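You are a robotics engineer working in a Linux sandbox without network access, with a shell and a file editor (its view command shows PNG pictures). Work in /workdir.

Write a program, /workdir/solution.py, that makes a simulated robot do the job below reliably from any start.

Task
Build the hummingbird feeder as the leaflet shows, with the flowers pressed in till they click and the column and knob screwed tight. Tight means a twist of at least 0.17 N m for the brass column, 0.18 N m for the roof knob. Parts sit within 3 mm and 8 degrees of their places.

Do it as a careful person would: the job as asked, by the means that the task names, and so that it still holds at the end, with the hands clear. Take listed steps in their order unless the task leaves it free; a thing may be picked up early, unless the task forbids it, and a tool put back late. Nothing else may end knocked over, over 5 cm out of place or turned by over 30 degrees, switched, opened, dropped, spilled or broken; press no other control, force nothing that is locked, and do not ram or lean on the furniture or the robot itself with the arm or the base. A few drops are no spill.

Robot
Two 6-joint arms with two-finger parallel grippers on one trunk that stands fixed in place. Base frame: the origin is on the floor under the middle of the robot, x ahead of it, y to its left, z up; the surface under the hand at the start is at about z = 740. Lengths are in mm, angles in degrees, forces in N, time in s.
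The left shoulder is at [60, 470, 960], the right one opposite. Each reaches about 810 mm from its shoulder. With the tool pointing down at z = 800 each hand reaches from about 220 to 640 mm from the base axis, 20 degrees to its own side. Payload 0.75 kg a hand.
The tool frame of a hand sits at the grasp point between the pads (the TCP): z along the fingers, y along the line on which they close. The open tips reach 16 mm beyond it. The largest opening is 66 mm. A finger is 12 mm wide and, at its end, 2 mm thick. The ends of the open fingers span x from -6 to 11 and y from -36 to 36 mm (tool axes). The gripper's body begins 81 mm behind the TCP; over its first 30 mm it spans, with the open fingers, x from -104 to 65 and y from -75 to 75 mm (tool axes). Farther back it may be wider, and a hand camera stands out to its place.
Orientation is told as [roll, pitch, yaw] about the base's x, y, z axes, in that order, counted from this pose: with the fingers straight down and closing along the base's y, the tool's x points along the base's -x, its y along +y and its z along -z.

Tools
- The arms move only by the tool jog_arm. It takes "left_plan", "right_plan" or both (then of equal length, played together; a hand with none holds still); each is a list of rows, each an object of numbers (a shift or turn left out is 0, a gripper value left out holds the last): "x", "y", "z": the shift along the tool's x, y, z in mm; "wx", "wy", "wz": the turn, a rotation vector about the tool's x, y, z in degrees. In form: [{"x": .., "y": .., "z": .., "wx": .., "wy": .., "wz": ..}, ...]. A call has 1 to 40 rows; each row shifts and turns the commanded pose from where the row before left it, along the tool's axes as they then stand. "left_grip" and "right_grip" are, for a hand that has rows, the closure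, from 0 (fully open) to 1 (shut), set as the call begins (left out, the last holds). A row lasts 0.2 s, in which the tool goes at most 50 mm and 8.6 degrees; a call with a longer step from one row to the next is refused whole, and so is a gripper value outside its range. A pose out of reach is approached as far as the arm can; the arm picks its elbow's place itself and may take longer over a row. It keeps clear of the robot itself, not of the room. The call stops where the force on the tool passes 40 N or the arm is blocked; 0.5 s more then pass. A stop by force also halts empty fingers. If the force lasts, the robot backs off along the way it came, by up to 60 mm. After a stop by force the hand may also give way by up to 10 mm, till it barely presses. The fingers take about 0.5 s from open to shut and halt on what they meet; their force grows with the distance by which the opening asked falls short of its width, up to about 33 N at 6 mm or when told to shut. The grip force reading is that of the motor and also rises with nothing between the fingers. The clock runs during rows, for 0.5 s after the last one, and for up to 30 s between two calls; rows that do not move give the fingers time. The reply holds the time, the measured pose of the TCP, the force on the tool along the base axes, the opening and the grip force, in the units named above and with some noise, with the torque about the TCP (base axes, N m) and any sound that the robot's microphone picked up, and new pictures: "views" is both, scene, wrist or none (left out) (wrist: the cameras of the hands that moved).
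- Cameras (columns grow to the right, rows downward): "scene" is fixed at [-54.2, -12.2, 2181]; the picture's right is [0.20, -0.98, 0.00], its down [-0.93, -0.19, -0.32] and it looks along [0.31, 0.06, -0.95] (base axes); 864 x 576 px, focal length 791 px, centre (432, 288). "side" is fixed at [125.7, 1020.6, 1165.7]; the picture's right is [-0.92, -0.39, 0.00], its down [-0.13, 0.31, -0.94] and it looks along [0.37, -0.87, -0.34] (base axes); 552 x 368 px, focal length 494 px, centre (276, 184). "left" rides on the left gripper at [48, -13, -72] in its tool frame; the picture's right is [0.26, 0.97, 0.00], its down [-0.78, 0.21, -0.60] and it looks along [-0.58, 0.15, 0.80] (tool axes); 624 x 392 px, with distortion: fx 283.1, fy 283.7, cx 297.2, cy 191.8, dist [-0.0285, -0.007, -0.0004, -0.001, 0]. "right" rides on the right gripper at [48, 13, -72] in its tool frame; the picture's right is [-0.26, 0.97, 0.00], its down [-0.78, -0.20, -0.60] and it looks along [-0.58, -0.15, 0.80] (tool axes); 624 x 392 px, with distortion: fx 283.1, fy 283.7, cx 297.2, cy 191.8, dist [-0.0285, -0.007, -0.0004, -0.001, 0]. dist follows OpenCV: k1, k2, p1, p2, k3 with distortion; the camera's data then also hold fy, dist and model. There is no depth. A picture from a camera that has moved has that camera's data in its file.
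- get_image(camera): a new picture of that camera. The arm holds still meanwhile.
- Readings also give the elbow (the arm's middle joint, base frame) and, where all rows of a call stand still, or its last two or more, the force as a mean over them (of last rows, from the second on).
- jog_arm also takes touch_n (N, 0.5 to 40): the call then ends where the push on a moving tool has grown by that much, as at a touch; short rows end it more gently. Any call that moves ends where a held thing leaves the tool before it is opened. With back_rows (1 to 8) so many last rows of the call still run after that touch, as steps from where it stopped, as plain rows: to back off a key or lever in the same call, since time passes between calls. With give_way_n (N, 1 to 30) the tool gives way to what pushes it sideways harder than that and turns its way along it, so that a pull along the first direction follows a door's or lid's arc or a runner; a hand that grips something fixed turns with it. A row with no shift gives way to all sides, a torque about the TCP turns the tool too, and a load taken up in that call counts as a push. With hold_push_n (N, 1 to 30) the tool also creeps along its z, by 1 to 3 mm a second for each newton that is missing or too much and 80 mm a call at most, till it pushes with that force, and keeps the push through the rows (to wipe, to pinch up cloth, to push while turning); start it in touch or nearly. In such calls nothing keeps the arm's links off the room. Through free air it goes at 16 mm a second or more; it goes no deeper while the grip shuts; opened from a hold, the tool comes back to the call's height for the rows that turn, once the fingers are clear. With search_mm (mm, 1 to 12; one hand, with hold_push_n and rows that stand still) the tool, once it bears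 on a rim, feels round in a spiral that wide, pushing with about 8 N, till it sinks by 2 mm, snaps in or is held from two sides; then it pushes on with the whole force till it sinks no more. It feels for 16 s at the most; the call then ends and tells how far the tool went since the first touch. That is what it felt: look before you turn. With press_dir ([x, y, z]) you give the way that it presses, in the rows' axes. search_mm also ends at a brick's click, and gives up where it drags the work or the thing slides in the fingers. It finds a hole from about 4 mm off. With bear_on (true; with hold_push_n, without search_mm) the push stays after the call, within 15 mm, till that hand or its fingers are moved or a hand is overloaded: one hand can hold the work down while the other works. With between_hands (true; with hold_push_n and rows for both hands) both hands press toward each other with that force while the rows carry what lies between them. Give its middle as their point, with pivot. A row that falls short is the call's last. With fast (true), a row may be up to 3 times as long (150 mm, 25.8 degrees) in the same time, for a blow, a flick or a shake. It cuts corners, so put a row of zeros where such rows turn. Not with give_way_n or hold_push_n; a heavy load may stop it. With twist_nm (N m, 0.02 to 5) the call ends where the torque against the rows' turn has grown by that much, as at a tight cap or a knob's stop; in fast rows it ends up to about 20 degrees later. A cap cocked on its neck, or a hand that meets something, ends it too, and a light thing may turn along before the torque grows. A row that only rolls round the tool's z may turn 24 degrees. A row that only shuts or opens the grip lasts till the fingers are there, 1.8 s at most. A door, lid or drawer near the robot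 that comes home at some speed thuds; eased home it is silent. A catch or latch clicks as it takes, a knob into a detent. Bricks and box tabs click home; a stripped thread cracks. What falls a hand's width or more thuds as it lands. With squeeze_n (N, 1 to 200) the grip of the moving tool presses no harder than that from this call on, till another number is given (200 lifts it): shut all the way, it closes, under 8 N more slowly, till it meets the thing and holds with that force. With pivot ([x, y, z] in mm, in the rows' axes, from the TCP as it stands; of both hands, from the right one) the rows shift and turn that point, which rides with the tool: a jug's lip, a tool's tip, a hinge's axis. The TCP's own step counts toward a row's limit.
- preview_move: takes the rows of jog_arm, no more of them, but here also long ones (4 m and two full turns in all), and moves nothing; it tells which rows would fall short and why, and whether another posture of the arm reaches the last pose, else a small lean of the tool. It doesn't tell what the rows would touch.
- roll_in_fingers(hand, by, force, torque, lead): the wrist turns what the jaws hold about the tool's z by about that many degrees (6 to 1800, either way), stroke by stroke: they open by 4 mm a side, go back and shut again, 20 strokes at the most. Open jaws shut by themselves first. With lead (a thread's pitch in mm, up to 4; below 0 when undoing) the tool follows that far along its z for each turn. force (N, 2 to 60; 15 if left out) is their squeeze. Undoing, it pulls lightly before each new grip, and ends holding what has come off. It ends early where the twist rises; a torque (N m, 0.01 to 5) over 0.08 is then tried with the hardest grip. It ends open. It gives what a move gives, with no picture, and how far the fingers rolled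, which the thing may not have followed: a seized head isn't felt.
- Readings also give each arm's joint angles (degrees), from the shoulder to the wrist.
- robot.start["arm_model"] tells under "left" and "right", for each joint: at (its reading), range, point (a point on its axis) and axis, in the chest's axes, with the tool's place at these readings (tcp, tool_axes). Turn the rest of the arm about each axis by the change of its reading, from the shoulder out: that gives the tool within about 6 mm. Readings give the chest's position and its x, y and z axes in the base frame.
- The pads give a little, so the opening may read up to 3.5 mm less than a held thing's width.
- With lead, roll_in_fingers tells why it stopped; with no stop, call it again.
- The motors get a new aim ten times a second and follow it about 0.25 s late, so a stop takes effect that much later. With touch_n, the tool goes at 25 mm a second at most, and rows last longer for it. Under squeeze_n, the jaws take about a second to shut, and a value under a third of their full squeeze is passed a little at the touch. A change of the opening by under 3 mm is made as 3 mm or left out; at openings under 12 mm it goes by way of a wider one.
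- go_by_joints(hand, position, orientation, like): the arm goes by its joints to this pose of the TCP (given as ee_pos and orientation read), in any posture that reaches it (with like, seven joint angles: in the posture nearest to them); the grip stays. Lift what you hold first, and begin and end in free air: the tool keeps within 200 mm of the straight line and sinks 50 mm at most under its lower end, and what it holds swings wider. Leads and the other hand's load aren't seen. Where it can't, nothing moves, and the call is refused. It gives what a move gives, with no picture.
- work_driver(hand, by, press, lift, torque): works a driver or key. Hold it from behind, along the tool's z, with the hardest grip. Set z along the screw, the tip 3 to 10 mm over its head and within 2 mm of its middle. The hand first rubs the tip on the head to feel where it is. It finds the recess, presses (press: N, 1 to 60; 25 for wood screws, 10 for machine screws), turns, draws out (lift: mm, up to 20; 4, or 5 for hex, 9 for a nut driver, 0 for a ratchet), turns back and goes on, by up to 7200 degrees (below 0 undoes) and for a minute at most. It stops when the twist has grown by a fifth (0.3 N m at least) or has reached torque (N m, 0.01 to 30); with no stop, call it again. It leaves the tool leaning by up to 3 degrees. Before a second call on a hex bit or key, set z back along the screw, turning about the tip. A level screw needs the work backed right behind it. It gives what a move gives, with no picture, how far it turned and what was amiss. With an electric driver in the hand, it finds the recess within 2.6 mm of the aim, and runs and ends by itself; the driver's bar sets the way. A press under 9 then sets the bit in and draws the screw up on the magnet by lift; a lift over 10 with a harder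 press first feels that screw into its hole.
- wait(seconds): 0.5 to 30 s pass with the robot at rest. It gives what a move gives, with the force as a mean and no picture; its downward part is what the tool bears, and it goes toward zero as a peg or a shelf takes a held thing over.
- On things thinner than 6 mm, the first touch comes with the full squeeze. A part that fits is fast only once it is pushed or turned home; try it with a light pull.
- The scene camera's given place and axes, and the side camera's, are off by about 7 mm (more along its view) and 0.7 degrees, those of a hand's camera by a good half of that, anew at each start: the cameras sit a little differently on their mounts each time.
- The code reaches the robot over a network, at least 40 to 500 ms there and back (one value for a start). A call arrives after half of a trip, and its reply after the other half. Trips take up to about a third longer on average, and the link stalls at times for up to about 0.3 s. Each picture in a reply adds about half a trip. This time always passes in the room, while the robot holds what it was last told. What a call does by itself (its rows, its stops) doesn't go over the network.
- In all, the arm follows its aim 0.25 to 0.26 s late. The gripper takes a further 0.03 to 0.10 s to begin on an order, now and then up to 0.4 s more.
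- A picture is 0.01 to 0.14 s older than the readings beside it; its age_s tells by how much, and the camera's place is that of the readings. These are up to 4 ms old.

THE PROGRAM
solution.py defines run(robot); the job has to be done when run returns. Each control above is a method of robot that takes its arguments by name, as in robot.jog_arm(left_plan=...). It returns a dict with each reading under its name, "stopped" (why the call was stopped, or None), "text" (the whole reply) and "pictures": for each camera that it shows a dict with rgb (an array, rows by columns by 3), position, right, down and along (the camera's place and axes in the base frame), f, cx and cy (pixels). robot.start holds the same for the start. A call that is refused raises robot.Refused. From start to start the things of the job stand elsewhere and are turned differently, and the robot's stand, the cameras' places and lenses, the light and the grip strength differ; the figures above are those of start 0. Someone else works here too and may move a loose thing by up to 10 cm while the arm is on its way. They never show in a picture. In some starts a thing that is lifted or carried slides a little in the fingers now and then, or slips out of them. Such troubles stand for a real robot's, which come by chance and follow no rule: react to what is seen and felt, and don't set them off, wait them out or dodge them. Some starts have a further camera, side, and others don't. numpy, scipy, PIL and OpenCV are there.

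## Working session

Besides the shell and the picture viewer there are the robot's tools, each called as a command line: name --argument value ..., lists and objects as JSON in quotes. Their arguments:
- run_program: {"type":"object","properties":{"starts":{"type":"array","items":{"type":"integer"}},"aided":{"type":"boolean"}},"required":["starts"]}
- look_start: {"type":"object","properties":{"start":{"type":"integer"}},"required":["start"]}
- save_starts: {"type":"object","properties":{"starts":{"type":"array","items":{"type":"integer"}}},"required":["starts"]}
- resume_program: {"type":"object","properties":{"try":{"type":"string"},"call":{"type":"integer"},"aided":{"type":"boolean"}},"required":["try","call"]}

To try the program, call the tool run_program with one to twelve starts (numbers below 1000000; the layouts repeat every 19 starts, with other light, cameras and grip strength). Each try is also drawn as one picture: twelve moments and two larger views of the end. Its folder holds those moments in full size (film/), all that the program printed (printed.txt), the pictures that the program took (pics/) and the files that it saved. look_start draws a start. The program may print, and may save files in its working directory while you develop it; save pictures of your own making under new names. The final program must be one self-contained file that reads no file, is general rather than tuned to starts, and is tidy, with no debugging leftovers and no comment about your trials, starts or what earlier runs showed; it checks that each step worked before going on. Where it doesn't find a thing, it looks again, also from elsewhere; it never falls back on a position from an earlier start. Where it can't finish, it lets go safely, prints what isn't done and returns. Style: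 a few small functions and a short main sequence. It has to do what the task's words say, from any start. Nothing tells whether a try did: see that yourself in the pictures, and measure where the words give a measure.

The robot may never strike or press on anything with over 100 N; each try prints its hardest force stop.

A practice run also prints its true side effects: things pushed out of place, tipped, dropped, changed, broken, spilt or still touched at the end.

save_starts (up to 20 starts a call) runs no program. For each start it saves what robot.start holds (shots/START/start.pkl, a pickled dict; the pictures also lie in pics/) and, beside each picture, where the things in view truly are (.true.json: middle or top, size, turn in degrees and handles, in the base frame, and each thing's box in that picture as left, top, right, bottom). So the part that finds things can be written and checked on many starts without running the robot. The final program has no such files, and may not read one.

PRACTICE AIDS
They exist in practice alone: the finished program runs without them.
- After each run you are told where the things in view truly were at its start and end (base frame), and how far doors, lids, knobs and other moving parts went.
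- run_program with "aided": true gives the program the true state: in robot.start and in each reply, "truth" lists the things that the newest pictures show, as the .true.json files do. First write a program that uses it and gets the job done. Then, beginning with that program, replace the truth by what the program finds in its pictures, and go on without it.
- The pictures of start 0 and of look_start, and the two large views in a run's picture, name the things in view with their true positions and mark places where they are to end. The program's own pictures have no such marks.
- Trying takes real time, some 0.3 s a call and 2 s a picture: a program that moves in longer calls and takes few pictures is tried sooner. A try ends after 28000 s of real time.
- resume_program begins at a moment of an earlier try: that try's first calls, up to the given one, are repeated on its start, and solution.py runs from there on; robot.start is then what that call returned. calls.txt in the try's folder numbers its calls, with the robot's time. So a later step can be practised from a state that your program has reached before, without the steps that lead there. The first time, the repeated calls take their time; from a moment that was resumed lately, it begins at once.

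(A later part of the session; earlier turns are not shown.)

```bash
cd /workdir; cat > dump.py <<'E'
import json,glob,sys
for s in range(19):
    th={}
    for f in sorted(glob.glob(f'shots/{s}/pics/*.true.json')):
        for t in json.load(open(f))['things']:
            th[(t['name'],tuple(t['centre']))]=t
    print('== start',s,[f.split('_')[-1][:-10] for f in glob.glob(f'shots/{s}/pics/*.true.json')])
    for k,t in sorted(th.items()):
        print('  ',t['name'],t['centre'],t['size'],t['yaw'],t['tilt'],t['foot_top_z'],{k:v for k,v in t.items() if k not in('name','centre','size','yaw','tilt','foot_top_z','box')} or '')
E
python3 dump.py | head -330; python3 -c "
import pickle
d=pickle.load(open('shots/0/start.pkl','rb'))
for k,v in d.items():
    if k!='pictures': print(k,':',v)
print({k:list(v.keys()) for k,v in d['pictures'].items()})
"
```

```text
== start 0 ['side', 'scene', 'right', 'left']
   ant moat [390.0, 308.0, 757.0] [80.0, 80.0, 34.0] -125.0 0 [740.0, 774.0] 
   bamboo spacer [503.0, 305.0, 757.0] [30.0, 30.0, 34.0] 70.0 0 [740.0, 774.0] 
   brass column [346.0, -154.0, 751.0] [25.0, 25.0, 84.0] -180.0 93 [737.0, 766.0] 
   crab trap leaflet [731.0, -157.0, 873.0] [420.0, 193.0, 265.0] 90.0 0 [740.0, 1005.0] 
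   feeder cover [549.0, -109.0, 750.0] [126.0, 126.0, 20.0] -86.0 0 [740.0, 760.0] 
   feeder flower [327.0, -88.0, 753.0] [28.0, 28.0, 27.0] -63.0 0 [740.0, 767.0] 
   feeder flower [363.0, -202.0, 753.0] [28.0, 28.0, 27.0] 90.0 0 [740.0, 767.0] 
   feeder flower [404.0, 34.0, 753.0] [28.0, 28.0, 27.0] -102.0 0 [740.0, 767.0] 
   feeder flower [428.0, 136.0, 753.0] [28.0, 28.0, 27.0] 38.0 0 [740.0, 767.0] 
   feeder foot [535.0, 43.0, 824.0] [120.0, 120.0, 169.0] -90.0 0 [740.0, 909.0] 
   feeder roof [538.0, -267.0, 757.0] [136.0, 136.0, 34.0] -90.0 0 [740.0, 774.0] 
   nectar basin [546.0, 194.0, 754.0] [122.0, 122.0, 28.0] -86.0 0 [740.0, 768.0] 
   perch ring [500.0, 472.0, 750.0] [156.0, 156.0, 20.0] 92.0 0 [740.0, 760.0] 
   roof knob [436.0, -325.0, 763.0] [29.0, 29.0, 30.0] 165.0 0 [748.0, 778.0] 
   shaft cap [435.0, -441.0, 758.0] [22.0, 22.0, 20.0] -90.0 0 [748.0, 768.0] 
== start 1 ['side', 'scene', 'right', 'left']
   ant moat [325.0, 238.0, 757.0] [80.0, 80.0, 34.0] -18.0 0 [740.0, 774.0] 
   bamboo spacer [305.0, -146.0, 757.0] [30.0, 30.0, 34.0] 97.0 0 [740.0, 774.0] 
   brass column [297.0, -251.0, 751.0] [25.0, 25.0, 84.0] -1.0 93 [737.0, 766.0] 
   crab trap leaflet [681.0, -207.0, 873.0] [420.0, 193.0, 265.0] 90.0 0 [740.0, 1005.0] 
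   feeder cover [483.0, -152.0, 750.0] [126.0, 126.0, 20.0] -15.0 0 [740.0, 760.0] 
   feeder flower [284.0, -349.0, 753.0] [28.0, 28.0, 27.0] 155.0 0 [740.0, 767.0] 
   feeder flower [301.0, -62.0, 753.0] [28.0, 28.0, 27.0] -137.0 0 [740.0, 767.0] 
   feeder flower [331.0, 46.0, 753.0] [28.0, 28.0, 27.0] -153.0 0 [740.0, 767.0] 
   feeder flower [391.0, 131.0, 753.0] [28.0, 28.0, 27.0] 153.0 0 [740.0, 767.0] 
   feeder foot [457.0, 11.0, 824.0] [120.0, 120.0, 169.0] -98.0 0 [740.0, 909.0] 
   feeder roof [484.0, -337.0, 757.0] [136.0, 136.0, 34.0] -90.0 0 [740.0, 774.0] 
   nectar basin [496.0, 157.0, 754.0] [122.0, 122.0, 28.0] -90.0 0 [740.0, 768.0] 
   perch ring [478.0, 327.0, 750.0] [156.0, 156.0, 20.0] -90.0 0 [740.0, 760.0] 
   roof knob [354.0, -75.0, 755.0] [29.0, 29.0, 30.0] -75.0 0 [740.0, 770.0] 
   shaft cap [385.0, -491.0, 758.0] [22.0, 22.0, 20.0] -90.0 0 [748.0, 768.0] 
   steel thumb nut [385.0, -561.0, 757.0] [29.0, 25.0, 18.0] -90.0 0 [748.0, 766.0] 
== start 2 ['side', 'scene', 'right', 'left']
   ant moat [359.0, 263.0, 757.0] [80.0, 80.0, 34.0] -88.0 0 [740.0, 774.0] 
   bamboo spacer [349.0, 101.0, 757.0] [30.0, 30.0, 34.0] -77.0 0 [740.0, 774.0] 
   brass column [360.0, -217.0, 752.0] [25.0, 25.0, 84.0] 17.0 91 [739.0, 765.0] 
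   feeder cover [536.0, -114.0, 750.0] [126.0, 126.0, 20.0] -93.0 0 [740.0, 760.0] 
   feeder flower [339.0, -14.0, 753.0] [28.0, 28.0, 27.0] -51.0 0 [740.0, 767.0] 
   feeder flower [343.0, -135.0, 753.0] [28.0, 28.0, 27.0] -60.0 0 [740.0, 767.0] 
   feeder flower [355.0, 171.0, 753.0] [28.0, 28.0, 27.0] -95.0 0 [740.0, 767.0] 
   feeder flower [551.0, -380.0, 753.0] [28.0, 28.0, 27.0] 5.0 0 [740.0, 767.0] 
   feeder foot [519.0, 43.0, 824.0] [120.0, 120.0, 169.0] -88.0 0 [740.0, 909.0] 
   feeder roof [542.0, -273.0, 757.0] [136.0, 136.0, 34.0] -88.0 0 [740.0, 774.0] 
   hummingbird feeder leaflet [729.0, 267.0, 873.0] [420.0, 193.0, 265.0] -90.0 0 [740.0, 1005.0] 
   nectar basin [544.0, 235.0, 754.0] [122.0, 122.0, 28.0] -89.0 0 [740.0, 768.0] 
   perch ring [475.0, 461.0, 750.0] [156.0, 156.0, 20.0] -135.0 0 [740.0, 760.0] 
   roof knob [375.0, -368.0, 755.0] [29.0, 29.0, 30.0] -140.0 0 [740.0, 770.0] 
   shaft cap [435.0, -441.0, 758.0] [22.0, 22.0, 20.0] -90.0 0 [748.0, 768.0] 
   steel thumb nut [435.0, -511.0, 757.0] [29.0, 25.0, 18.0] -90.0 0 [748.0, 766.0] 
== start 3 ['side', 'scene', 'right', 'left']
   ant moat [381.0, 239.0, 757.0] [80.0, 80.0, 34.0] -67.0 0 [740.0, 774.0] 
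   bamboo spacer [353.0, -84.0, 757.0] [30.0, 30.0, 34.0] 77.0 0 [740.0, 774.0] 
   brass column [332.0, -276.0, 751.0] [25.0, 25.0, 84.0] -179.0 93 [737.0, 766.0] 
   feeder cover [552.0, -99.0, 750.0] [126.0, 126.0, 20.0] -88.0 0 [740.0, 760.0] 
   feeder flower [334.0, -147.0, 753.0] [28.0, 28.0, 27.0] -100.0 0 [740.0, 767.0] 
   feeder flower [382.0, -152.0, 749.0] [28.0, 28.0, 27.0] -48.0 65 [727.0, 770.0] 
   feeder flower [513.0, -367.0, 753.0] [28.0, 28.0, 27.0] 158.0 0 [740.0, 767.0] 
   feeder flower [532.0, 35.0, 753.0] [28.0, 28.0, 27.0] 90.0 0 [740.0, 767.0] 
   feeder foot [425.0, 57.0, 824.0] [120.0, 120.0, 169.0] -87.0 0 [740.0, 909.0] 
   feeder roof [546.0, -260.0, 757.0] [136.0, 136.0, 34.0] -87.0 0 [740.0, 774.0] 
   nectar basin [522.0, 209.0, 754.0] [122.0, 122.0, 28.0] -83.0 0 [740.0, 768.0] 
   perch ring [528.0, 377.0, 750.0] [156.0, 156.0, 20.0] -90.0 0 [740.0, 760.0] 
   roof knob [419.0, -258.0, 763.0] [29.0, 29.0, 30.0] -79.0 0 [748.0, 778.0] 
   shaft cap [435.0, -441.0, 758.0] [22.0, 22.0, 20.0] -90.0 0 [748.0, 768.0] 
== start 4 ['side', 'scene', 'right', 'left']
   ant moat [361.0, 289.0, 757.0] [80.0, 80.0, 34.0] 62.0 0 [740.0, 774.0] 
   bamboo spacer [360.0, -4.0, 757.0] [30.0, 30.0, 34.0] -100.0 0 [740.0, 774.0] 
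   brass column [326.0, -164.0, 751.0] [25.0, 25.0, 84.0] -168.0 93 [737.0, 766.0] 
   feeder cover [541.0, -89.0, 750.0] [126.0, 126.0, 20.0] -99.0 0 [740.0, 760.0] 
   feeder flower [338.0, -333.0, 753.0] [28.0, 28.0, 27.0] 165.0 0 [740.0, 767.0] 
   feeder flower [339.0, -380.0, 753.0] [28.0, 28.0, 27.0] 87.0 0 [740.0, 767.0] 
   feeder flower [372.0, 136.0, 753.0] [28.0, 28.0, 27.0] 28.0 0 [740.0, 767.0] 
   feeder flower [428.0, -327.0, 761.0] [28.0, 28.0, 27.0] -151.0 0 [748.0, 775.0] 
   feeder foot [537.0, 67.0, 824.0] [120.0, 120.0, 169.0] -88.0 0 [740.0, 909.0] 
   feeder roof [543.0, -257.0, 757.0] [136.0, 136.0, 34.0] -89.0 0 [740.0, 774.0] 
   hummingbird feeder leaflet [729.0, 267.0, 873.0] [420.0, 193.0, 265.0] -90.0 0 [740.0, 1005.0] 
   nectar basin [529.0, 207.0, 754.0] [122.0, 122.0, 28.0] -90.0 0 [740.0, 768.0] 
   perch ring [524.0, 436.0, 750.0] [156.0, 156.0, 20.0] -10.0 0 [740.0, 760.0] 
   roof knob [507.0, -360.0, 755.0] [29.0, 29.0, 30.0] 12.0 0 [740.0, 770.0] 
   shaft cap [435.0, -441.0, 758.0] [22.0, 22.0, 20.0] -90.0 0 [748.0, 768.0] 
== start 5 ['side', 'scene', 'right', 'left']
   ant moat [346.0, 162.0, 757.0] [80.0, 80.0, 34.0] -179.0 0 [740.0, 774.0] 
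   bamboo spacer [334.0, 71.0, 757.0] [30.0, 30.0, 34.0] 30.0 0 [740.0, 774.0] 
   brass column [290.0, -317.0, 751.0] [25.0, 25.0, 84.0] 58.0 93 [737.0, 766.0] 
   crab trap leaflet [681.0, -257.0, 873.0] [420.0, 193.0, 265.0] 90.0 0 [740.0, 1005.0] 
   feeder cover [495.0, -200.0, 750.0] [126.0, 126.0, 20.0] -90.0 0 [740.0, 760.0] 
   feeder flower [303.0, -132.0, 753.0] [28.0, 28.0, 27.0] -54.0 0 [740.0, 767.0] 
   feeder flower [307.0, -458.0, 753.0] [28.0, 28.0, 27.0] 178.0 0 [740.0, 767.0] 
   feeder flower [324.0, -224.0, 753.0] [28.0, 28.0, 27.0] 29.0 0 [740.0, 767.0] 
   feeder flower [404.0, -200.0, 749.0] [28.0, 28.0, 27.0] 104.0 65 [727.0, 770.0] 
   feeder foot [434.0, -41.0, 824.0] [120.0, 120.0, 169.0] -100.0 0 [740.0, 909.0] 
   feeder roof [493.0, -388.0, 757.0] [136.0, 136.0, 34.0] -96.0 0 [740.0, 774.0] 
   hummingbird feeder leaflet [681.0, 170.0, 873.0] [420.0, 193.0, 265.0] -91.0 0 [740.0, 1005.0] 
   nectar basin [503.0, 118.0, 754.0] [122.0, 122.0, 28.0] -90.0 0 [740.0, 768.0] 
   perch ring [473.0, 312.0, 750.0] [156.0, 156.0, 20.0] -101.0 0 [740.0, 760.0] 
   roof knob [304.0, -10.0, 755.0] [29.0, 29.0, 30.0] -173.0 0 [740.0, 770.0] 
   shaft cap [385.0, -541.0, 758.0] [22.0, 22.0, 20.0] -90.0 0 [748.0, 768.0] 
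== start 6 ['side', 'scene', 'right', 'left']
   ant moat [361.0, 149.0, 757.0] [80.0, 80.0, 34.0] -160.0 0 [740.0, 774.0] 
   bamboo spacer [305.0, 253.0, 757.0] [30.0, 30.0, 34.0] 72.0 0 [740.0, 774.0] 
   brass column [388.0, -88.0, 751.0] [25.0, 25.0, 84.0] -5.0 93 [737.0, 766.0] 
   crab trap leaflet [681.0, -207.0, 873.0] [420.0, 193.0, 265.0] 90.0 0 [740.0, 1005.0] 
   feeder cover [495.0, -150.0, 750.0] [126.0, 126.0, 20.0] -90.0 0 [740.0, 760.0] 
   feeder flower [294.0, -104.0, 753.0] [28.0, 28.0, 27.0] 155.0 0 [740.0, 767.0] 
   feeder flower [297.0, -1.0, 753.0] [28.0, 28.0, 27.0] 113.0 0 [740.0, 767.0] 
   feeder flower [300.0, -444.0, 753.0] [28.0, 28.0, 27.0] -31.0 0 [740.0, 767.0] 
   feeder flower [379.0, 19.0, 753.0] [28.0, 28.0, 27.0] 26.0 0 [740.0, 767.0] 
   feeder foot [489.0, 13.0, 824.0] [120.0, 120.0, 169.0] -95.0 0 [740.0, 909.0] 
   feeder roof [498.0, -317.0, 757.0] [136.0, 136.0, 34.0] -90.0 0 [740.0, 774.0] 
   nectar basin [504.0, 161.0, 754.0] [122.0, 122.0, 28.0] -92.0 0 [740.0, 768.0] 
   perch ring [473.0, 331.0, 750.0] [156.0, 156.0, 20.0] -91.0 0 [740.0, 760.0] 
   roof knob [301.0, -225.0, 755.0] [29.0, 29.0, 30.0] -31.0 0 [740.0, 770.0] 
   shaft cap [385.0, -491.0, 758.0] [22.0, 22.0, 20.0] -90.0 0 [748.0, 768.0] 
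== start 7 ['side', 'scene', 'right', 'left']
   ant moat [323.0, 246.0, 757.0] [80.0, 80.0, 34.0] 138.0 0 [740.0, 774.0] 
   bamboo spacer [294.0, 4.0, 757.0] [30.0, 30.0, 34.0] 87.0 0 [740.0, 774.0] 
   brass column [312.0, -232.0, 752.0] [25.0, 25.0, 84.0] 163.0 90 [737.0, 767.0] 
   feeder cover [474.0, -97.0, 750.0] [126.0, 126.0, 20.0] -84.0 0 [740.0, 760.0] 
   feeder flower [293.0, -332.0, 753.0] [28.0, 28.0, 27.0] 60.0 0 [740.0, 767.0] 
   feeder flower [331.0, 57.0, 753.0] [28.0, 28.0, 27.0] -155.0 0 [740.0, 767.0] 
   feeder flower [341.0, 130.0, 753.0] [28.0, 28.0, 27.0] -51.0 0 [740.0, 767.0] 
   feeder flower [412.0, -373.0, 753.0] [28.0, 28.0, 27.0] -111.0 0 [740.0, 767.0] 
   feeder foot [445.0, 58.0, 824.0] [120.0, 120.0, 169.0] -97.0 0 [740.0, 909.0] 
   feeder roof [488.0, -267.0, 757.0] [136.0, 136.0, 34.0] -90.0 0 [740.0, 774.0] 
   little crank [450.0, -529.0, 781.0] [89.0, 24.0, 66.0] -90.0 0 [748.0, 814.0] 
   nectar basin [481.0, 212.0, 754.0] [122.0, 122.0, 28.0] -88.0 0 [740.0, 768.0] 
   perch ring [481.0, 375.0, 750.0] [156.0, 156.0, 20.0] -93.0 0 [740.0, 760.0] 
   roof knob [492.0, -375.0, 755.0] [29.0, 29.0, 30.0] 178.0 0 [740.0, 770.0] 
   shaft cap [385.0, -441.0, 758.0] [22.0, 22.0, 20.0] -90.0 0 [748.0, 768.0] 
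   steel thumb nut [385.0, -511.0, 757.0] [29.0, 25.0, 18.0] -90.0 0 [748.0, 766.0] 
== start 8 ['side', 'scene', 'right', 'left']
   ant moat [349.0, 163.0, 757.0] [80.0, 80.0, 34.0] -89.0 0 [740.0, 774.0] 
   bamboo spacer [381.0, 247.0, 757.0] [30.0, 30.0, 34.0] -44.0 0 [740.0, 774.0] 
   brass column [350.0, -313.0, 751.0] [25.0, 25.0, 84.0] -156.0 93 [737.0, 766.0] 
   feeder cover [537.0, -106.0, 750.0] [126.0, 126.0, 20.0] -95.0 0 [740.0, 760.0] 
   feeder flower [336.0, -246.0, 753.0] [28.0, 28.0, 27.0] -26.0 0 [740.0, 767.0] 
   feeder flower [346.0, -415.0, 753.0] [28.0, 28.0, 27.0] -80.0 0 [740.0, 767.0] 
   feeder flower [360.0, 61.0, 753.0] [28.0, 28.0, 27.0] -103.0 0 [740.0, 767.0] 
   feeder flower [362.0, -111.0, 753.0] [28.0, 28.0, 27.0] -173.0 0 [740.0, 767.0] 
   feeder foot [511.0, 51.0, 824.0] [120.0, 120.0, 169.0] -100.0 0 [740.0, 909.0] 
   feeder roof [544.0, -275.0, 757.0] [136.0, 136.0, 34.0] -89.0 0 [740.0, 774.0] 
   nectar basin [500.0, 211.0, 754.0] [122.0, 122.0, 28.0] -85.0 0 [740.0, 768.0] 
   perch ring [427.0, 459.0, 750.0] [156.0, 156.0, 20.0] 10.0 0 [740.0, 760.0] 
   roof knob [440.0, -278.0, 763.0] [29.0, 29.0, 30.0] -178.0 0 [748.0, 778.0] 
   shaft cap [435.0, -441.0, 758.0] [22.0, 22.0, 20.0] -90.0 0 [748.0, 768.0] 
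== start 9 ['side', 'scene', 'right', 'left']
   ant moat [304.0, 55.0, 757.0] [80.0, 80.0, 34.0] 13.0 0 [740.0, 774.0] 
   bamboo spacer [290.0, -222.0, 757.0] [30.0, 30.0, 34.0] -133.0 0 [740.0, 774.0] 
   brass column [332.0, -508.0, 751.0] [25.0, 25.0, 84.0] -2.0 93 [732.0, 770.0] 
   crab trap leaflet [681.0, -307.0, 873.0] [420.0, 193.0, 265.0] 90.0 0 [740.0, 1005.0] 
   feeder cover [481.0, -240.0, 750.0] [126.0, 126.0, 20.0] -1.0 0 [740.0, 760.0] 
   feeder flower [288.0, -335.0, 753.0] [28.0, 28.0, 27.0] 20.0 0 [740.0, 767.0] 
   feeder flower [289.0, -401.0, 753.0] [28.0, 28.0, 27.0] 166.0 0 [740.0, 767.0] 
   feeder flower [294.0, -127.0, 753.0] [28.0, 28.0, 27.0] -47.0 0 [740.0, 767.0] 
   feeder flower [356.0, -104.0, 753.0] [28.0, 28.0, 27.0] -172.0 0 [740.0, 767.0] 
   feeder foot [469.0, -82.0, 824.0] [120.0, 120.0, 169.0] -93.0 0 [740.0, 909.0] 
   feeder roof [485.0, -416.0, 757.0] [136.0, 136.0, 34.0] -95.0 0 [740.0, 774.0] 
   hummingbird feeder leaflet [679.0, 117.0, 873.0] [420.0, 193.0, 265.0] -90.0 0 [740.0, 1005.0] 
   nectar basin [482.0, 69.0, 754.0] [122.0, 122.0, 28.0] -87.0 0 [740.0, 768.0] 
   perch ring [486.0, 227.0, 750.0] [156.0, 156.0, 20.0] -91.0 0 [740.0, 760.0] 
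   roof knob [325.0, -52.0, 755.0] [29.0, 29.0, 30.0] -179.0 0 [740.0, 770.0] 
   shaft cap [385.0, -591.0, 758.0] [22.0, 22.0, 20.0] -90.0 0 [748.0, 768.0] 
== start 10 ['side', 'scene', 'right', 'left']
   ant moat [377.0, 153.0, 757.0] [80.0, 80.0, 34.0] 57.0 0 [740.0, 774.0] 
   bamboo spacer [366.0, 248.0, 757.0] [30.0, 30.0, 34.0] -138.0 0 [740.0, 774.0] 
   brass column [404.0, -403.0, 751.0] [25.0, 25.0, 84.0] 161.0 93 [737.0, 766.0] 
   feeder cover [525.0, -156.0, 750.0] [126.0, 126.0, 20.0] -86.0 0 [740.0, 760.0] 
   feeder flower [340.0, -306.0, 753.0] [28.0, 28.0, 27.0] 6.0 0 [740.0, 767.0] 
   feeder flower [343.0, -221.0, 753.0] [28.0, 28.0, 27.0] -94.0 0 [740.0, 767.0] 
   feeder flower [388.0, -342.0, 753.0] [28.0, 28.0, 27.0] -167.0 0 [740.0, 767.0] 
   feeder flower [559.0, -42.0, 753.0] [28.0, 28.0, 27.0] -85.0 0 [740.0, 767.0] 
   feeder foot [382.0, 4.0, 824.0] [120.0, 120.0, 169.0] -169.0 0 [740.0, 909.0] 
   feeder roof [549.0, -314.0, 757.0] [136.0, 136.0, 34.0] -91.0 0 [740.0, 774.0] 
   hummingbird feeder leaflet [729.0, 217.0, 873.0] [420.0, 193.0, 265.0] -90.0 0 [740.0, 1005.0] 
   nectar basin [542.0, 103.0, 754.0] [122.0, 122.0, 28.0] -77.0 0 [740.0, 768.0] 
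   perch ring [501.0, 331.0, 750.0] [156.0, 156.0, 20.0] -90.0 0 [740.0, 760.0] 
   roof knob [359.0, -142.0, 755.0] [29.0, 29.0, 30.0] 77.0 0 [740.0, 770.0] 
   shaft cap [435.0, -491.0, 758.0] [22.0, 22.0, 20.0] -90.0 0 [748.0, 768.0] 
   steel thumb nut [435.0, -561.0, 757.0] [29.0, 25.0, 18.0] -90.0 0 [748.0, 766.0] 
== start 11 ['side', 'scene', 'right', 'left']
   ant moat [330.0, 67.0, 757.0] [80.0, 80.0, 34.0] -163.0 0 [740.0, 774.0] 
   bamboo spacer [296.0, -264.0, 757.0] [30.0, 30.0, 34.0] 80.0 0 [740.0, 774.0] 
   brass column [415.0, -518.0, 751.0] [25.0, 25.0, 84.0] 73.0 93 [732.0, 770.0] 
   crab trap leaflet [681.0, -307.0, 873.0] [420.0, 193.0, 265.0] 90.0 0 [740.0, 1005.0] 
   feeder cover [480.0, -240.0, 750.0] [126.0, 126.0, 20.0] -89.0 0 [740.0, 760.0] 
   feeder flower [303.0, -486.0, 753.0] [28.0, 28.0, 27.0] 27.0 0 [740.0, 767.0] 
   feeder flower [306.0, -162.0, 753.0] [28.0, 28.0, 27.0] 38.0 0 [740.0, 767.0] 
   feeder flower [345.0, -104.0, 753.0] [28.0, 28.0, 27.0] 13.0 0 [740.0, 767.0] 
   feeder flower [389.0, -472.0, 761.0] [28.0, 28.0, 27.0] 139.0 0 [748.0, 775.0] 
   feeder foot [478.0, -79.0, 824.0] [120.0, 120.0, 169.0] -68.0 0 [740.0, 909.0] 
   feeder roof [496.0, -405.0, 757.0] [136.0, 136.0, 34.0] -88.0 0 [740.0, 774.0] 
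   hummingbird feeder leaflet [679.0, 117.0, 873.0] [420.0, 193.0, 265.0] -90.0 0 [740.0, 1005.0] 
   nectar basin [474.0, 122.0, 754.0] [122.0, 122.0, 28.0] 171.0 0 [740.0, 768.0] 
   perch ring [422.0, 325.0, 750.0] [156.0, 156.0, 20.0] -36.0 0 [740.0, 760.0] 
   roof knob [313.0, -322.0, 755.0] [29.0, 29.0, 30.0] -179.0 0 [740.0, 770.0] 
   shaft cap [385.0, -591.0, 758.0] [22.0, 22.0, 20.0] -90.0 0 [748.0, 768.0] 
== start 12 ['side', 'scene', 'right', 'left']
   ant moat [354.0, 95.0, 757.0] [80.0, 80.0, 34.0] 73.0 0 [740.0, 774.0] 
   bamboo spacer [376.0, 310.0, 757.0] [30.0, 30.0, 34.0] 172.0 0 [740.0, 774.0] 
   brass column [347.0, -9.0, 751.0] [25.0, 25.0, 84.0] 16.0 93 [737.0, 766.0] 
   crab trap leaflet [731.0, -157.0, 873.0] [420.0, 193.0, 265.0] 90.0 0 [740.0, 1005.0] 
   feeder cover [529.0, -110.0, 750.0] [126.0, 126.0, 20.0] 176.0 0 [740.0, 760.0] 
   feeder flower [336.0, -195.0, 753.0] [28.0, 28.0, 27.0] 16.0 0 [740.0, 767.0] 
   feeder flower [347.0, -269.0, 753.0] [28.0, 28.0, 27.0] -124.0 0 [740.0, 767.0] 
   feeder flower [354.0, -379.0, 753.0] [28.0, 28.0, 27.0] 64.0 0 [740.0, 767.0] 
   feeder flower [388.0, -80.0, 753.0] [28.0, 28.0, 27.0] 110.0 0 [740.0, 767.0] 
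   feeder foot [508.0, 54.0, 824.0] [120.0, 120.0, 169.0] -107.0 0 [740.0, 909.0] 
   feeder roof [540.0, -277.0, 757.0] [136.0, 136.0, 34.0] -102.0 0 [740.0, 774.0] 
   nectar basin [530.0, 215.0, 754.0] [122.0, 122.0, 28.0] -86.0 0 [740.0, 768.0] 
   perch ring [528.0, 377.0, 750.0] [156.0, 156.0, 20.0] -90.0 0 [740.0, 760.0] 
   roof knob [369.0, -139.0, 755.0] [29.0, 29.0, 30.0] -136.0 0 [740.0, 770.0] 
   shaft cap [435.0, -441.0, 758.0] [22.0, 22.0, 20.0] -90.0 0 [748.0, 768.0] 
   steel thumb nut [435.0, -511.0, 757.0] [29.0, 25.0, 18.0] -90.0 0 [748.0, 766.0] 
== start 13 ['side', 'scene', 'right', 'left']
   ant moat [354.0, 249.0, 757.0] [80.0, 80.0, 34.0] -116.0 0 [740.0, 774.0] 
   bamboo spacer [308.0, 32.0, 757.0] [30.0, 30.0, 34.0] -57.0 0 [740.0, 774.0] 
   brass column [328.0, -99.0, 751.0] [25.0, 25.0, 84.0] -91.0 93 [737.0, 766.0] 
   crab trap leaflet [681.0, -157.0, 873.0] [420.0, 193.0, 265.0] 90.0 0 [740.0, 1005.0] 
   feeder cover [484.0, -91.0, 750.0] [126.0, 126.0, 20.0] -94.0 0 [740.0, 760.0] 
   feeder flower [278.0, -217.0, 753.0] [28.0, 28.0, 27.0] -177.0 0 [740.0, 767.0] 
   feeder flower [280.0, -134.0, 753.0] [28.0, 28.0, 27.0] 53.0 0 [740.0, 767.0] 
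   feeder flower [293.0, 120.0, 753.0] [28.0, 28.0, 27.0] -70.0 0 [740.0, 767.0] 
   feeder flower [374.0, -29.0, 753.0] [28.0, 28.0, 27.0] 94.0 0 [740.0, 767.0] 
   feeder foot [445.0, 67.0, 824.0] [120.0, 120.0, 169.0] -92.0 0 [740.0, 909.0] 
   feeder roof [485.0, -274.0, 757.0] [136.0, 136.0, 34.0] 91.0 0 [740.0, 774.0] 
   nectar basin [485.0, 218.0, 754.0] [122.0, 122.0, 28.0] -91.0 0 [740.0, 768.0] 
   perch ring [452.0, 437.0, 750.0] [156.0, 156.0, 20.0] 105.0 0 [740.0, 760.0] 
   roof knob [316.0, -414.0, 755.0] [29.0, 29.0, 30.0] -74.0 0 [740.0, 770.0] 
   shaft cap [385.0, -441.0, 758.0] [22.0, 22.0, 20.0] -90.0 0 [748.0, 768.0] 
   steel thumb nut [385.0, -511.0, 757.0] [29.0, 25.0, 18.0] -90.0 0 [748.0, 766.0] 
== start 14 ['side', 'scene', 'right', 'left']
   ant moat [301.0, 249.0, 757.0] [80.0, 80.0, 34.0] -141.0 0 [740.0, 774.0] 
   bamboo spacer [302.0, 86.0, 757.0] [30.0, 30.0, 34.0] 85.0 0 [740.0, 774.0] 
   brass column [384.0, -436.0, 757.0] [25.0, 25.0, 84.0] 90.0 83 [740.0, 775.0] 
   crab trap leaflet [681.0, -207.0, 873.0] [420.0, 193.0, 265.0] 90.0 0 [740.0, 1005.0] 
   feeder cover [495.0, -159.0, 750.0] [126.0, 126.0, 20.0] -100.0 0 [740.0, 760.0] 
   feeder flower [301.0, -74.0, 753.0] [28.0, 28.0, 27.0] -50.0 0 [740.0, 767.0] 
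   feeder flower [308.0, -2.0, 753.0] [28.0, 28.0, 27.0] -108.0 0 [740.0, 767.0] 
   feeder flower [357.0, -40.0, 753.0] [28.0, 28.0, 27.0] 173.0 0 [740.0, 767.0] 
   feeder flower [388.0, 133.0, 753.0] [28.0, 28.0, 27.0] 148.0 0 [740.0, 767.0] 
   feeder foot [463.0, 15.0, 824.0] [120.0, 120.0, 169.0] -84.0 0 [740.0, 909.0] 
   feeder roof [488.0, -317.0, 757.0] [136.0, 136.0, 34.0] -90.0 0 [740.0, 774.0] 
   hummingbird feeder leaflet [679.0, 217.0, 873.0] [420.0, 193.0, 265.0] -90.0 0 [740.0, 1005.0] 
   nectar basin [500.0, 159.0, 754.0] [122.0, 122.0, 28.0] -90.0 0 [740.0, 768.0] 
   perch ring [461.0, 322.0, 750.0] [156.0, 156.0, 20.0] -96.0 0 [740.0, 760.0] 
   roof knob [296.0, -382.0, 755.0] [29.0, 29.0, 30.0] -106.0 0 [740.0, 770.0] 
   shaft cap [385.0, -491.0, 758.0] [22.0, 22.0, 20.0] -90.0 0 [748.0, 768.0] 
== start 15 ['side', 'scene', 'right', 'left']
   ant moat [342.0, 122.0, 757.0] [80.0, 80.0, 34.0] 55.0 0 [740.0, 774.0] 
   bamboo spacer [382.0, 16.0, 757.0] [30.0, 30.0, 34.0] 23.0 0 [740.0, 774.0] 
   brass column [370.0, -273.0, 751.0] [25.0, 25.0, 84.0] 178.0 93 [732.0, 771.0] 
   feeder cover [538.0, -206.0, 750.0] [126.0, 126.0, 20.0] -96.0 0 [740.0, 760.0] 
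   feeder flower [349.0, -57.0, 753.0] [28.0, 28.0, 27.0] 116.0 0 [740.0, 767.0] 
   feeder flower [352.0, -197.0, 753.0] [28.0, 28.0, 27.0] -132.0 0 [740.0, 767.0] 
   feeder flower [423.0, -46.0, 753.0] [28.0, 28.0, 27.0] 134.0 0 [740.0, 767.0] 
   feeder flower [426.0, -120.0, 753.0] [28.0, 28.0, 27.0] 108.0 0 [740.0, 767.0] 
   feeder foot [520.0, -48.0, 824.0] [120.0, 120.0, 169.0] -89.0 0 [740.0, 909.0] 
   feeder roof [516.0, -386.0, 757.0] [136.0, 136.0, 34.0] 123.0 0 [740.0, 774.0] 
   hummingbird feeder leaflet [729.0, 167.0, 873.0] [420.0, 193.0, 265.0] -90.0 0 [740.0, 1005.0] 
   nectar basin [506.0, 128.0, 754.0] [122.0, 122.0, 28.0] -156.0 0 [740.0, 768.0] 
   perch ring [471.0, 301.0, 750.0] [156.0, 156.0, 20.0] -180.0 0 [740.0, 760.0] 
   roof knob [340.0, -350.0, 755.0] [29.0, 29.0, 30.0] -107.0 0 [740.0, 770.0] 
   shaft cap [435.0, -541.0, 758.0] [22.0, 22.0, 20.0] -90.0 0 [748.0, 768.0] 
   steel thumb nut [435.0, -611.0, 757.0] [29.0, 25.0, 18.0] -90.0 0 [748.0, 766.0] 
== start 16 ['side', 'scene', 'right', 'left']
   ant moat [345.0, 121.0, 757.0] [80.0, 80.0, 34.0] -2.0 0 [740.0, 774.0] 
   bamboo spacer [297.0, 4.0, 757.0] [30.0, 30.0, 34.0] -56.0 0 [740.0, 774.0] 
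   brass column [426.0, -210.0, 751.0] [25.0, 25.0, 84.0] -10.0 93 [732.0, 770.0] 
   feeder cover [500.0, -148.0, 750.0] [126.0, 126.0, 20.0] -90.0 0 [740.0, 760.0] 
   feeder flower [293.0, -401.0, 753.0] [28.0, 28.0, 27.0] -27.0 0 [740.0, 767.0] 
   feeder flower [297.0, -144.0, 753.0] [28.0, 28.0, 27.0] -113.0 0 [740.0, 767.0] 
   feeder flower [363.0, -88.0, 753.0] [28.0, 28.0, 27.0] 20.0 0 [740.0, 767.0] 
   feeder flower [375.0, -416.0, 753.0] [28.0, 28.0, 27.0] 1.0 0 [740.0, 767.0] 
   feeder foot [479.0, 1.0, 824.0] [120.0, 120.0, 169.0] -78.0 0 [740.0, 909.0] 
   feeder roof [478.0, -344.0, 757.0] [136.0, 136.0, 34.0] -2.0 0 [740.0, 774.0] 
   little crank [450.0, -579.0, 781.0] [89.0, 24.0, 66.0] -90.0 0 [748.0, 814.0] 
   nectar basin [490.0, 202.0, 754.0] [122.0, 122.0, 28.0] -100.0 0 [740.0, 768.0] 
   perch ring [454.0, 407.0, 750.0] [156.0, 156.0, 20.0] 89.0 0 [740.0, 760.0] 
   roof knob [309.0, -303.0, 755.0] [29.0, 29.0, 30.0] 121.0 0 [740.0, 770.0] 
   shaft cap [385.0, -491.0, 758.0] [22.0, 22.0, 20.0] -90.0 0 [748.0, 768.0] 
   steel thumb nut [385.0, -561.0, 757.0] [29.0, 25.0, 18.0] -90.0 0 [748.0, 766.0] 
== start 17 ['side', 'scene', 'right', 'left']
   ant moat [363.0, 138.0, 757.0] [80.0, 80.0, 34.0] -20.0 0 [740.0, 774.0] 
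   bamboo spacer [386.0, -1.0, 757.0] [30.0, 30.0, 34.0] -64.0 0 [740.0, 774.0] 
   brass column [440.0, -455.0, 759.0] [25.0, 25.0, 84.0] 0.0 86 [743.0, 775.0] 
   crab trap leaflet [731.0, -307.0, 873.0] [420.0, 193.0, 265.0] 90.0 0 [740.0, 1005.0] 
   feeder cover [546.0, -244.0, 750.0] [126.0, 126.0, 20.0] -84.0 0 [740.0, 760.0] 
   feeder flower [309.0, -402.0, 753.0] [28.0, 28.0, 27.0] 99.0 0 [740.0, 767.0] 
   feeder flower [343.0, -342.0, 753.0] [28.0, 28.0, 27.0] -79.0 0 [740.0, 767.0] 
   feeder flower [345.0, -535.0, 753.0] [28.0, 28.0, 27.0] -20.0 0 [740.0, 767.0] 
   feeder flower [416.0, -403.0, 761.0] [28.0, 28.0, 27.0] -52.0 0 [748.0, 775.0] 
   feeder foot [516.0, -93.0, 824.0] [120.0, 120.0, 169.0] -94.0 0 [740.0, 909.0] 
   feeder roof [539.0, -417.0, 757.0] [136.0, 136.0, 34.0] -90.0 0 [740.0, 774.0] 
   nectar basin [504.0, 106.0, 754.0] [122.0, 122.0, 28.0] -82.0 0 [740.0, 768.0] 
   perch ring [503.0, 316.0, 750.0] [156.0, 156.0, 20.0] 169.0 0 [740.0, 760.0] 
   roof knob [351.0, -75.0, 755.0] [29.0, 29.0, 30.0] 138.0 0 [740.0, 770.0] 
   shaft cap [435.0, -591.0, 758.0] [22.0, 22.0, 20.0] -90.0 0 [748.0, 768.0] 
   steel thumb nut [435.0, -661.0, 757.0] [29.0, 25.0, 18.0] -90.0 0 [748.0, 766.0] 
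== start 18 ['side', 'scene', 'right', 'left']
   ant moat [320.0, 222.0, 757.0] [80.0, 80.0, 34.0] -49.0 0 [740.0, 774.0] 
   bamboo spacer [336.0, 55.0, 757.0] [30.0, 30.0, 34.0] 56.0 0 [740.0, 774.0] 
   brass column [276.0, -233.0, 751.0] [25.0, 25.0, 84.0] -34.0 93 [737.0, 766.0] 
   feeder cover [503.0, -151.0, 750.0] [126.0, 126.0, 20.0] -87.0 0 [740.0, 760.0] 
   feeder flower [291.0, -106.0, 753.0] [28.0, 28.0, 27.0] -160.0 0 [740.0, 767.0] 
   feeder flower [311.0, -387.0, 753.0] [28.0, 28.0, 27.0] -71.0 0 [740.0, 767.0] 
   feeder flower [320.0, -313.0, 753.0] [28.0, 28.0, 27.0] -122.0 0 [740.0, 767.0] 
   feeder flower [343.0, -51.0, 753.0] [28.0, 28.0, 27.0] -35.0 0 [740.0, 767.0] 
   feeder foot [481.0, -4.0, 824.0] [120.0, 120.0, 169.0] -95.0 0 [740.0, 909.0] 
   feeder roof [501.0, -339.0, 757.0] [136.0, 136.0, 34.0] -89.0 0 [740.0, 774.0] 
   hummingbird feeder leaflet [679.0, 217.0, 873.0] [420.0, 193.0, 265.0] -90.0 0 [740.0, 1005.0] 
   nectar basin [480.0, 200.0, 754.0] [122.0, 122.0, 28.0] -64.0 0 [740.0, 768.0] 
   perch ring [469.0, 404.0, 750.0] [156.0, 156.0, 20.0] -78.0 0 [740.0, 760.0] 
   roof knob [284.0, -51.0, 755.0] [29.0, 29.0, 30.0] -170.0 0 [740.0, 770.0] 
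stopped : None
text : clock: 0.0
left_ee_pos: [332.9, 121.1, 1011.2]
left_orientation: [0.5, 0.4, -0.1]
left_wrist_force: [0.2, 0.5, 0.4]
left_moment: [-0.01, 0.0, -0.01]
left_width: 65.9
left_finger_force: 0.1
left_joint angles: [52.0, 17.3, 0.0, 76.2, 0.0, 87.3, 51.9]
left_elbow: [150.1, 354.9, 1229.0]
right_ee_pos: [332.1, -123.3, 1010.4]
right_orientation: [-0.5, 0.3, 0.0]
right_wrist_force: [-0.3, 0.4, 0.3]
right_moment: [-0.01, -0.01, 0.01]
right_width: 65.9
right_finger_force: 0.0
right_joint angles: [51.9, 16.8, 0.0, 77.0, 0.0, 86.9, 51.8]
right_elbow: [149.0, -356.9, 1230.1]
chest position: [-0.1, 0.2, 960.2]
chest axes: [[1.0, 0.0, 0.0], [0.0, 1.0, 0.0], [0.0, 0.0, 1.0]]
clock : 0.0
left_ee_pos : [332.9, 121.1, 1011.2]
left_orientation : [0.5, 0.4, -0.1]
left_wrist_force : [0.2, 0.5, 0.4]
left_moment : [-0.01, 0.0, -0.01]
left_width : 65.9
left_finger_force : 0.1
left_joint angles : [52.0, 17.3, 0.0, 76.2, 0.0, 87.3, 51.9]
left_elbow : [150.1, 354.9, 1229.0]
right_ee_pos : [332.1, -123.3, 1010.4]
right_orientation : [-0.5, 0.3, 0.0]
right_wrist_force : [-0.3, 0.4, 0.3]
right_moment : [-0.01, -0.01, 0.01]
right_width : 65.9
right_finger_force : 0.0
right_joint angles : [51.9, 16.8, 0.0, 77.0, 0.0, 86.9, 51.8]
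right_elbow : [149.0, -356.9, 1230.1]
chest position : [-0.1, 0.2, 960.2]
chest axes : [[1.0, 0.0, 0.0], [0.0, 1.0, 0.0], [0.0, 0.0, 1.0]]
arm_model : {'left': {'at': [51.99, 17.26, 0.0, 76.17, 0.02, 87.28, 51.87], 'range': [[-175.0, 175.0], [-104.0, 70.0], [0.0, 0.0], [2.0, 178.0], [-175.0, 175.0], [-105.0, 126.0], [-175.0, 175.0]], 'point': [[60.0, 470.0, -48.1], [60.0, 470.0, 0.0], [60.0, 470.0, 0.0], [149.8, 355.1, 268.8], [272.8, 197.8, 256.9], [334.3, 119.1, 250.9], [333.5, 120.1, 146.2]], 'axis': [[0.0, 0.0, -1.0], [0.7879, 0.6159, 0.0], [0.0, 0.0, 0.0], [0.7879, 0.6159, 0.0], [-0.6148, 0.7864, 0.0598], [0.7878, 0.6159, -0.0003], [0.0078, -0.0095, 0.9999]], 'slides': [False, False, False, False, False, False, False], 'tcp': [332.8, 121.0, 51.2], 'tool_axes': [[-1.0, 0.0012, 0.0071], [0.0013, 1.0, 0.0095], [-0.007, 0.0095, -0.9999]]}, 'right': {'at': [51.89, 16.77, 0.0, 77.04, -0.05, 86.85, 51.84], 'range': [[-175.0, 175.0], [-104.0, 70.0], [0.0, 0.0], [2.0, 178.0], [-175.0, 175.0], [-105.0, 126.0], [-175.0, 175.0]], 'point': [[60.0, -470.0, -48.0], [60.0, -470.0, 0.0], [60.0, -470.0, 0.0], [148.6, -357.0, 270.0], [271.8, -200.0, 256.8], [333.3, -121.5, 250.1], [332.7, -122.5, 145.4]], 'axis': [[0.0, 0.0, 1.0], [-0.7869, 0.6171, 0.0], [0.0, 0.0, 0.0], [-0.7869, 0.6171, 0.0], [0.6157, 0.7851, -0.0664], [-0.7869, 0.6171, -0.0008], [-0.0065, -0.0096, -0.9999]], 'slides': [False, False, False, False, False, False, False], 'tcp': [332.1, -123.4, 50.4], 'tool_axes': [[-1.0, -0.0002, 0.0057], [-0.0002, 1.0, -0.0096], [-0.0057, -0.0096, -0.9999]]}}
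{'scene': ['position', 'right', 'down', 'along', 'f', 'cx', 'cy', 'age_s', 'rgb'], 'right': ['position', 'right', 'down', 'along', 'f', 'cx', 'cy', 'fy', 'dist', 'model', 'age_s', 'rgb'], 'left': ['position', 'right', 'down', 'along', 'f', 'cx', 'cy', 'fy', 'dist', 'model', 'age_s', 'rgb'], 'side': ['position', 'right', 'down', 'along', 'f', 'cx', 'cy', 'age_s', 'rgb']}
```

```bash
cd /workdir; mkdir -p v; python3 -c "
from PIL import Image
ims=[Image.open(f'shots/{s}/pics/000_scene.png') for s in range(19)]
print([i.size for i in ims])
for k in range(0,19,4):
    W=Image.new('RGB',(1728,1152))
    for j,i in enumerate(ims[k:k+4]): W.paste(i,((j%2)*864,(j//2)*576))
    W.save(f'v/sc{k}.png')
"
```

```text
[(864, 576), (864, 576), (864, 576), (864, 576), (864, 576), (864, 576), (864, 576), (864, 576), (864, 576), (864, 576), (864, 576), (864, 576), (864, 576), (864, 576), (864, 576), (864, 576), (864, 576), (864, 576), (864, 576)]
```

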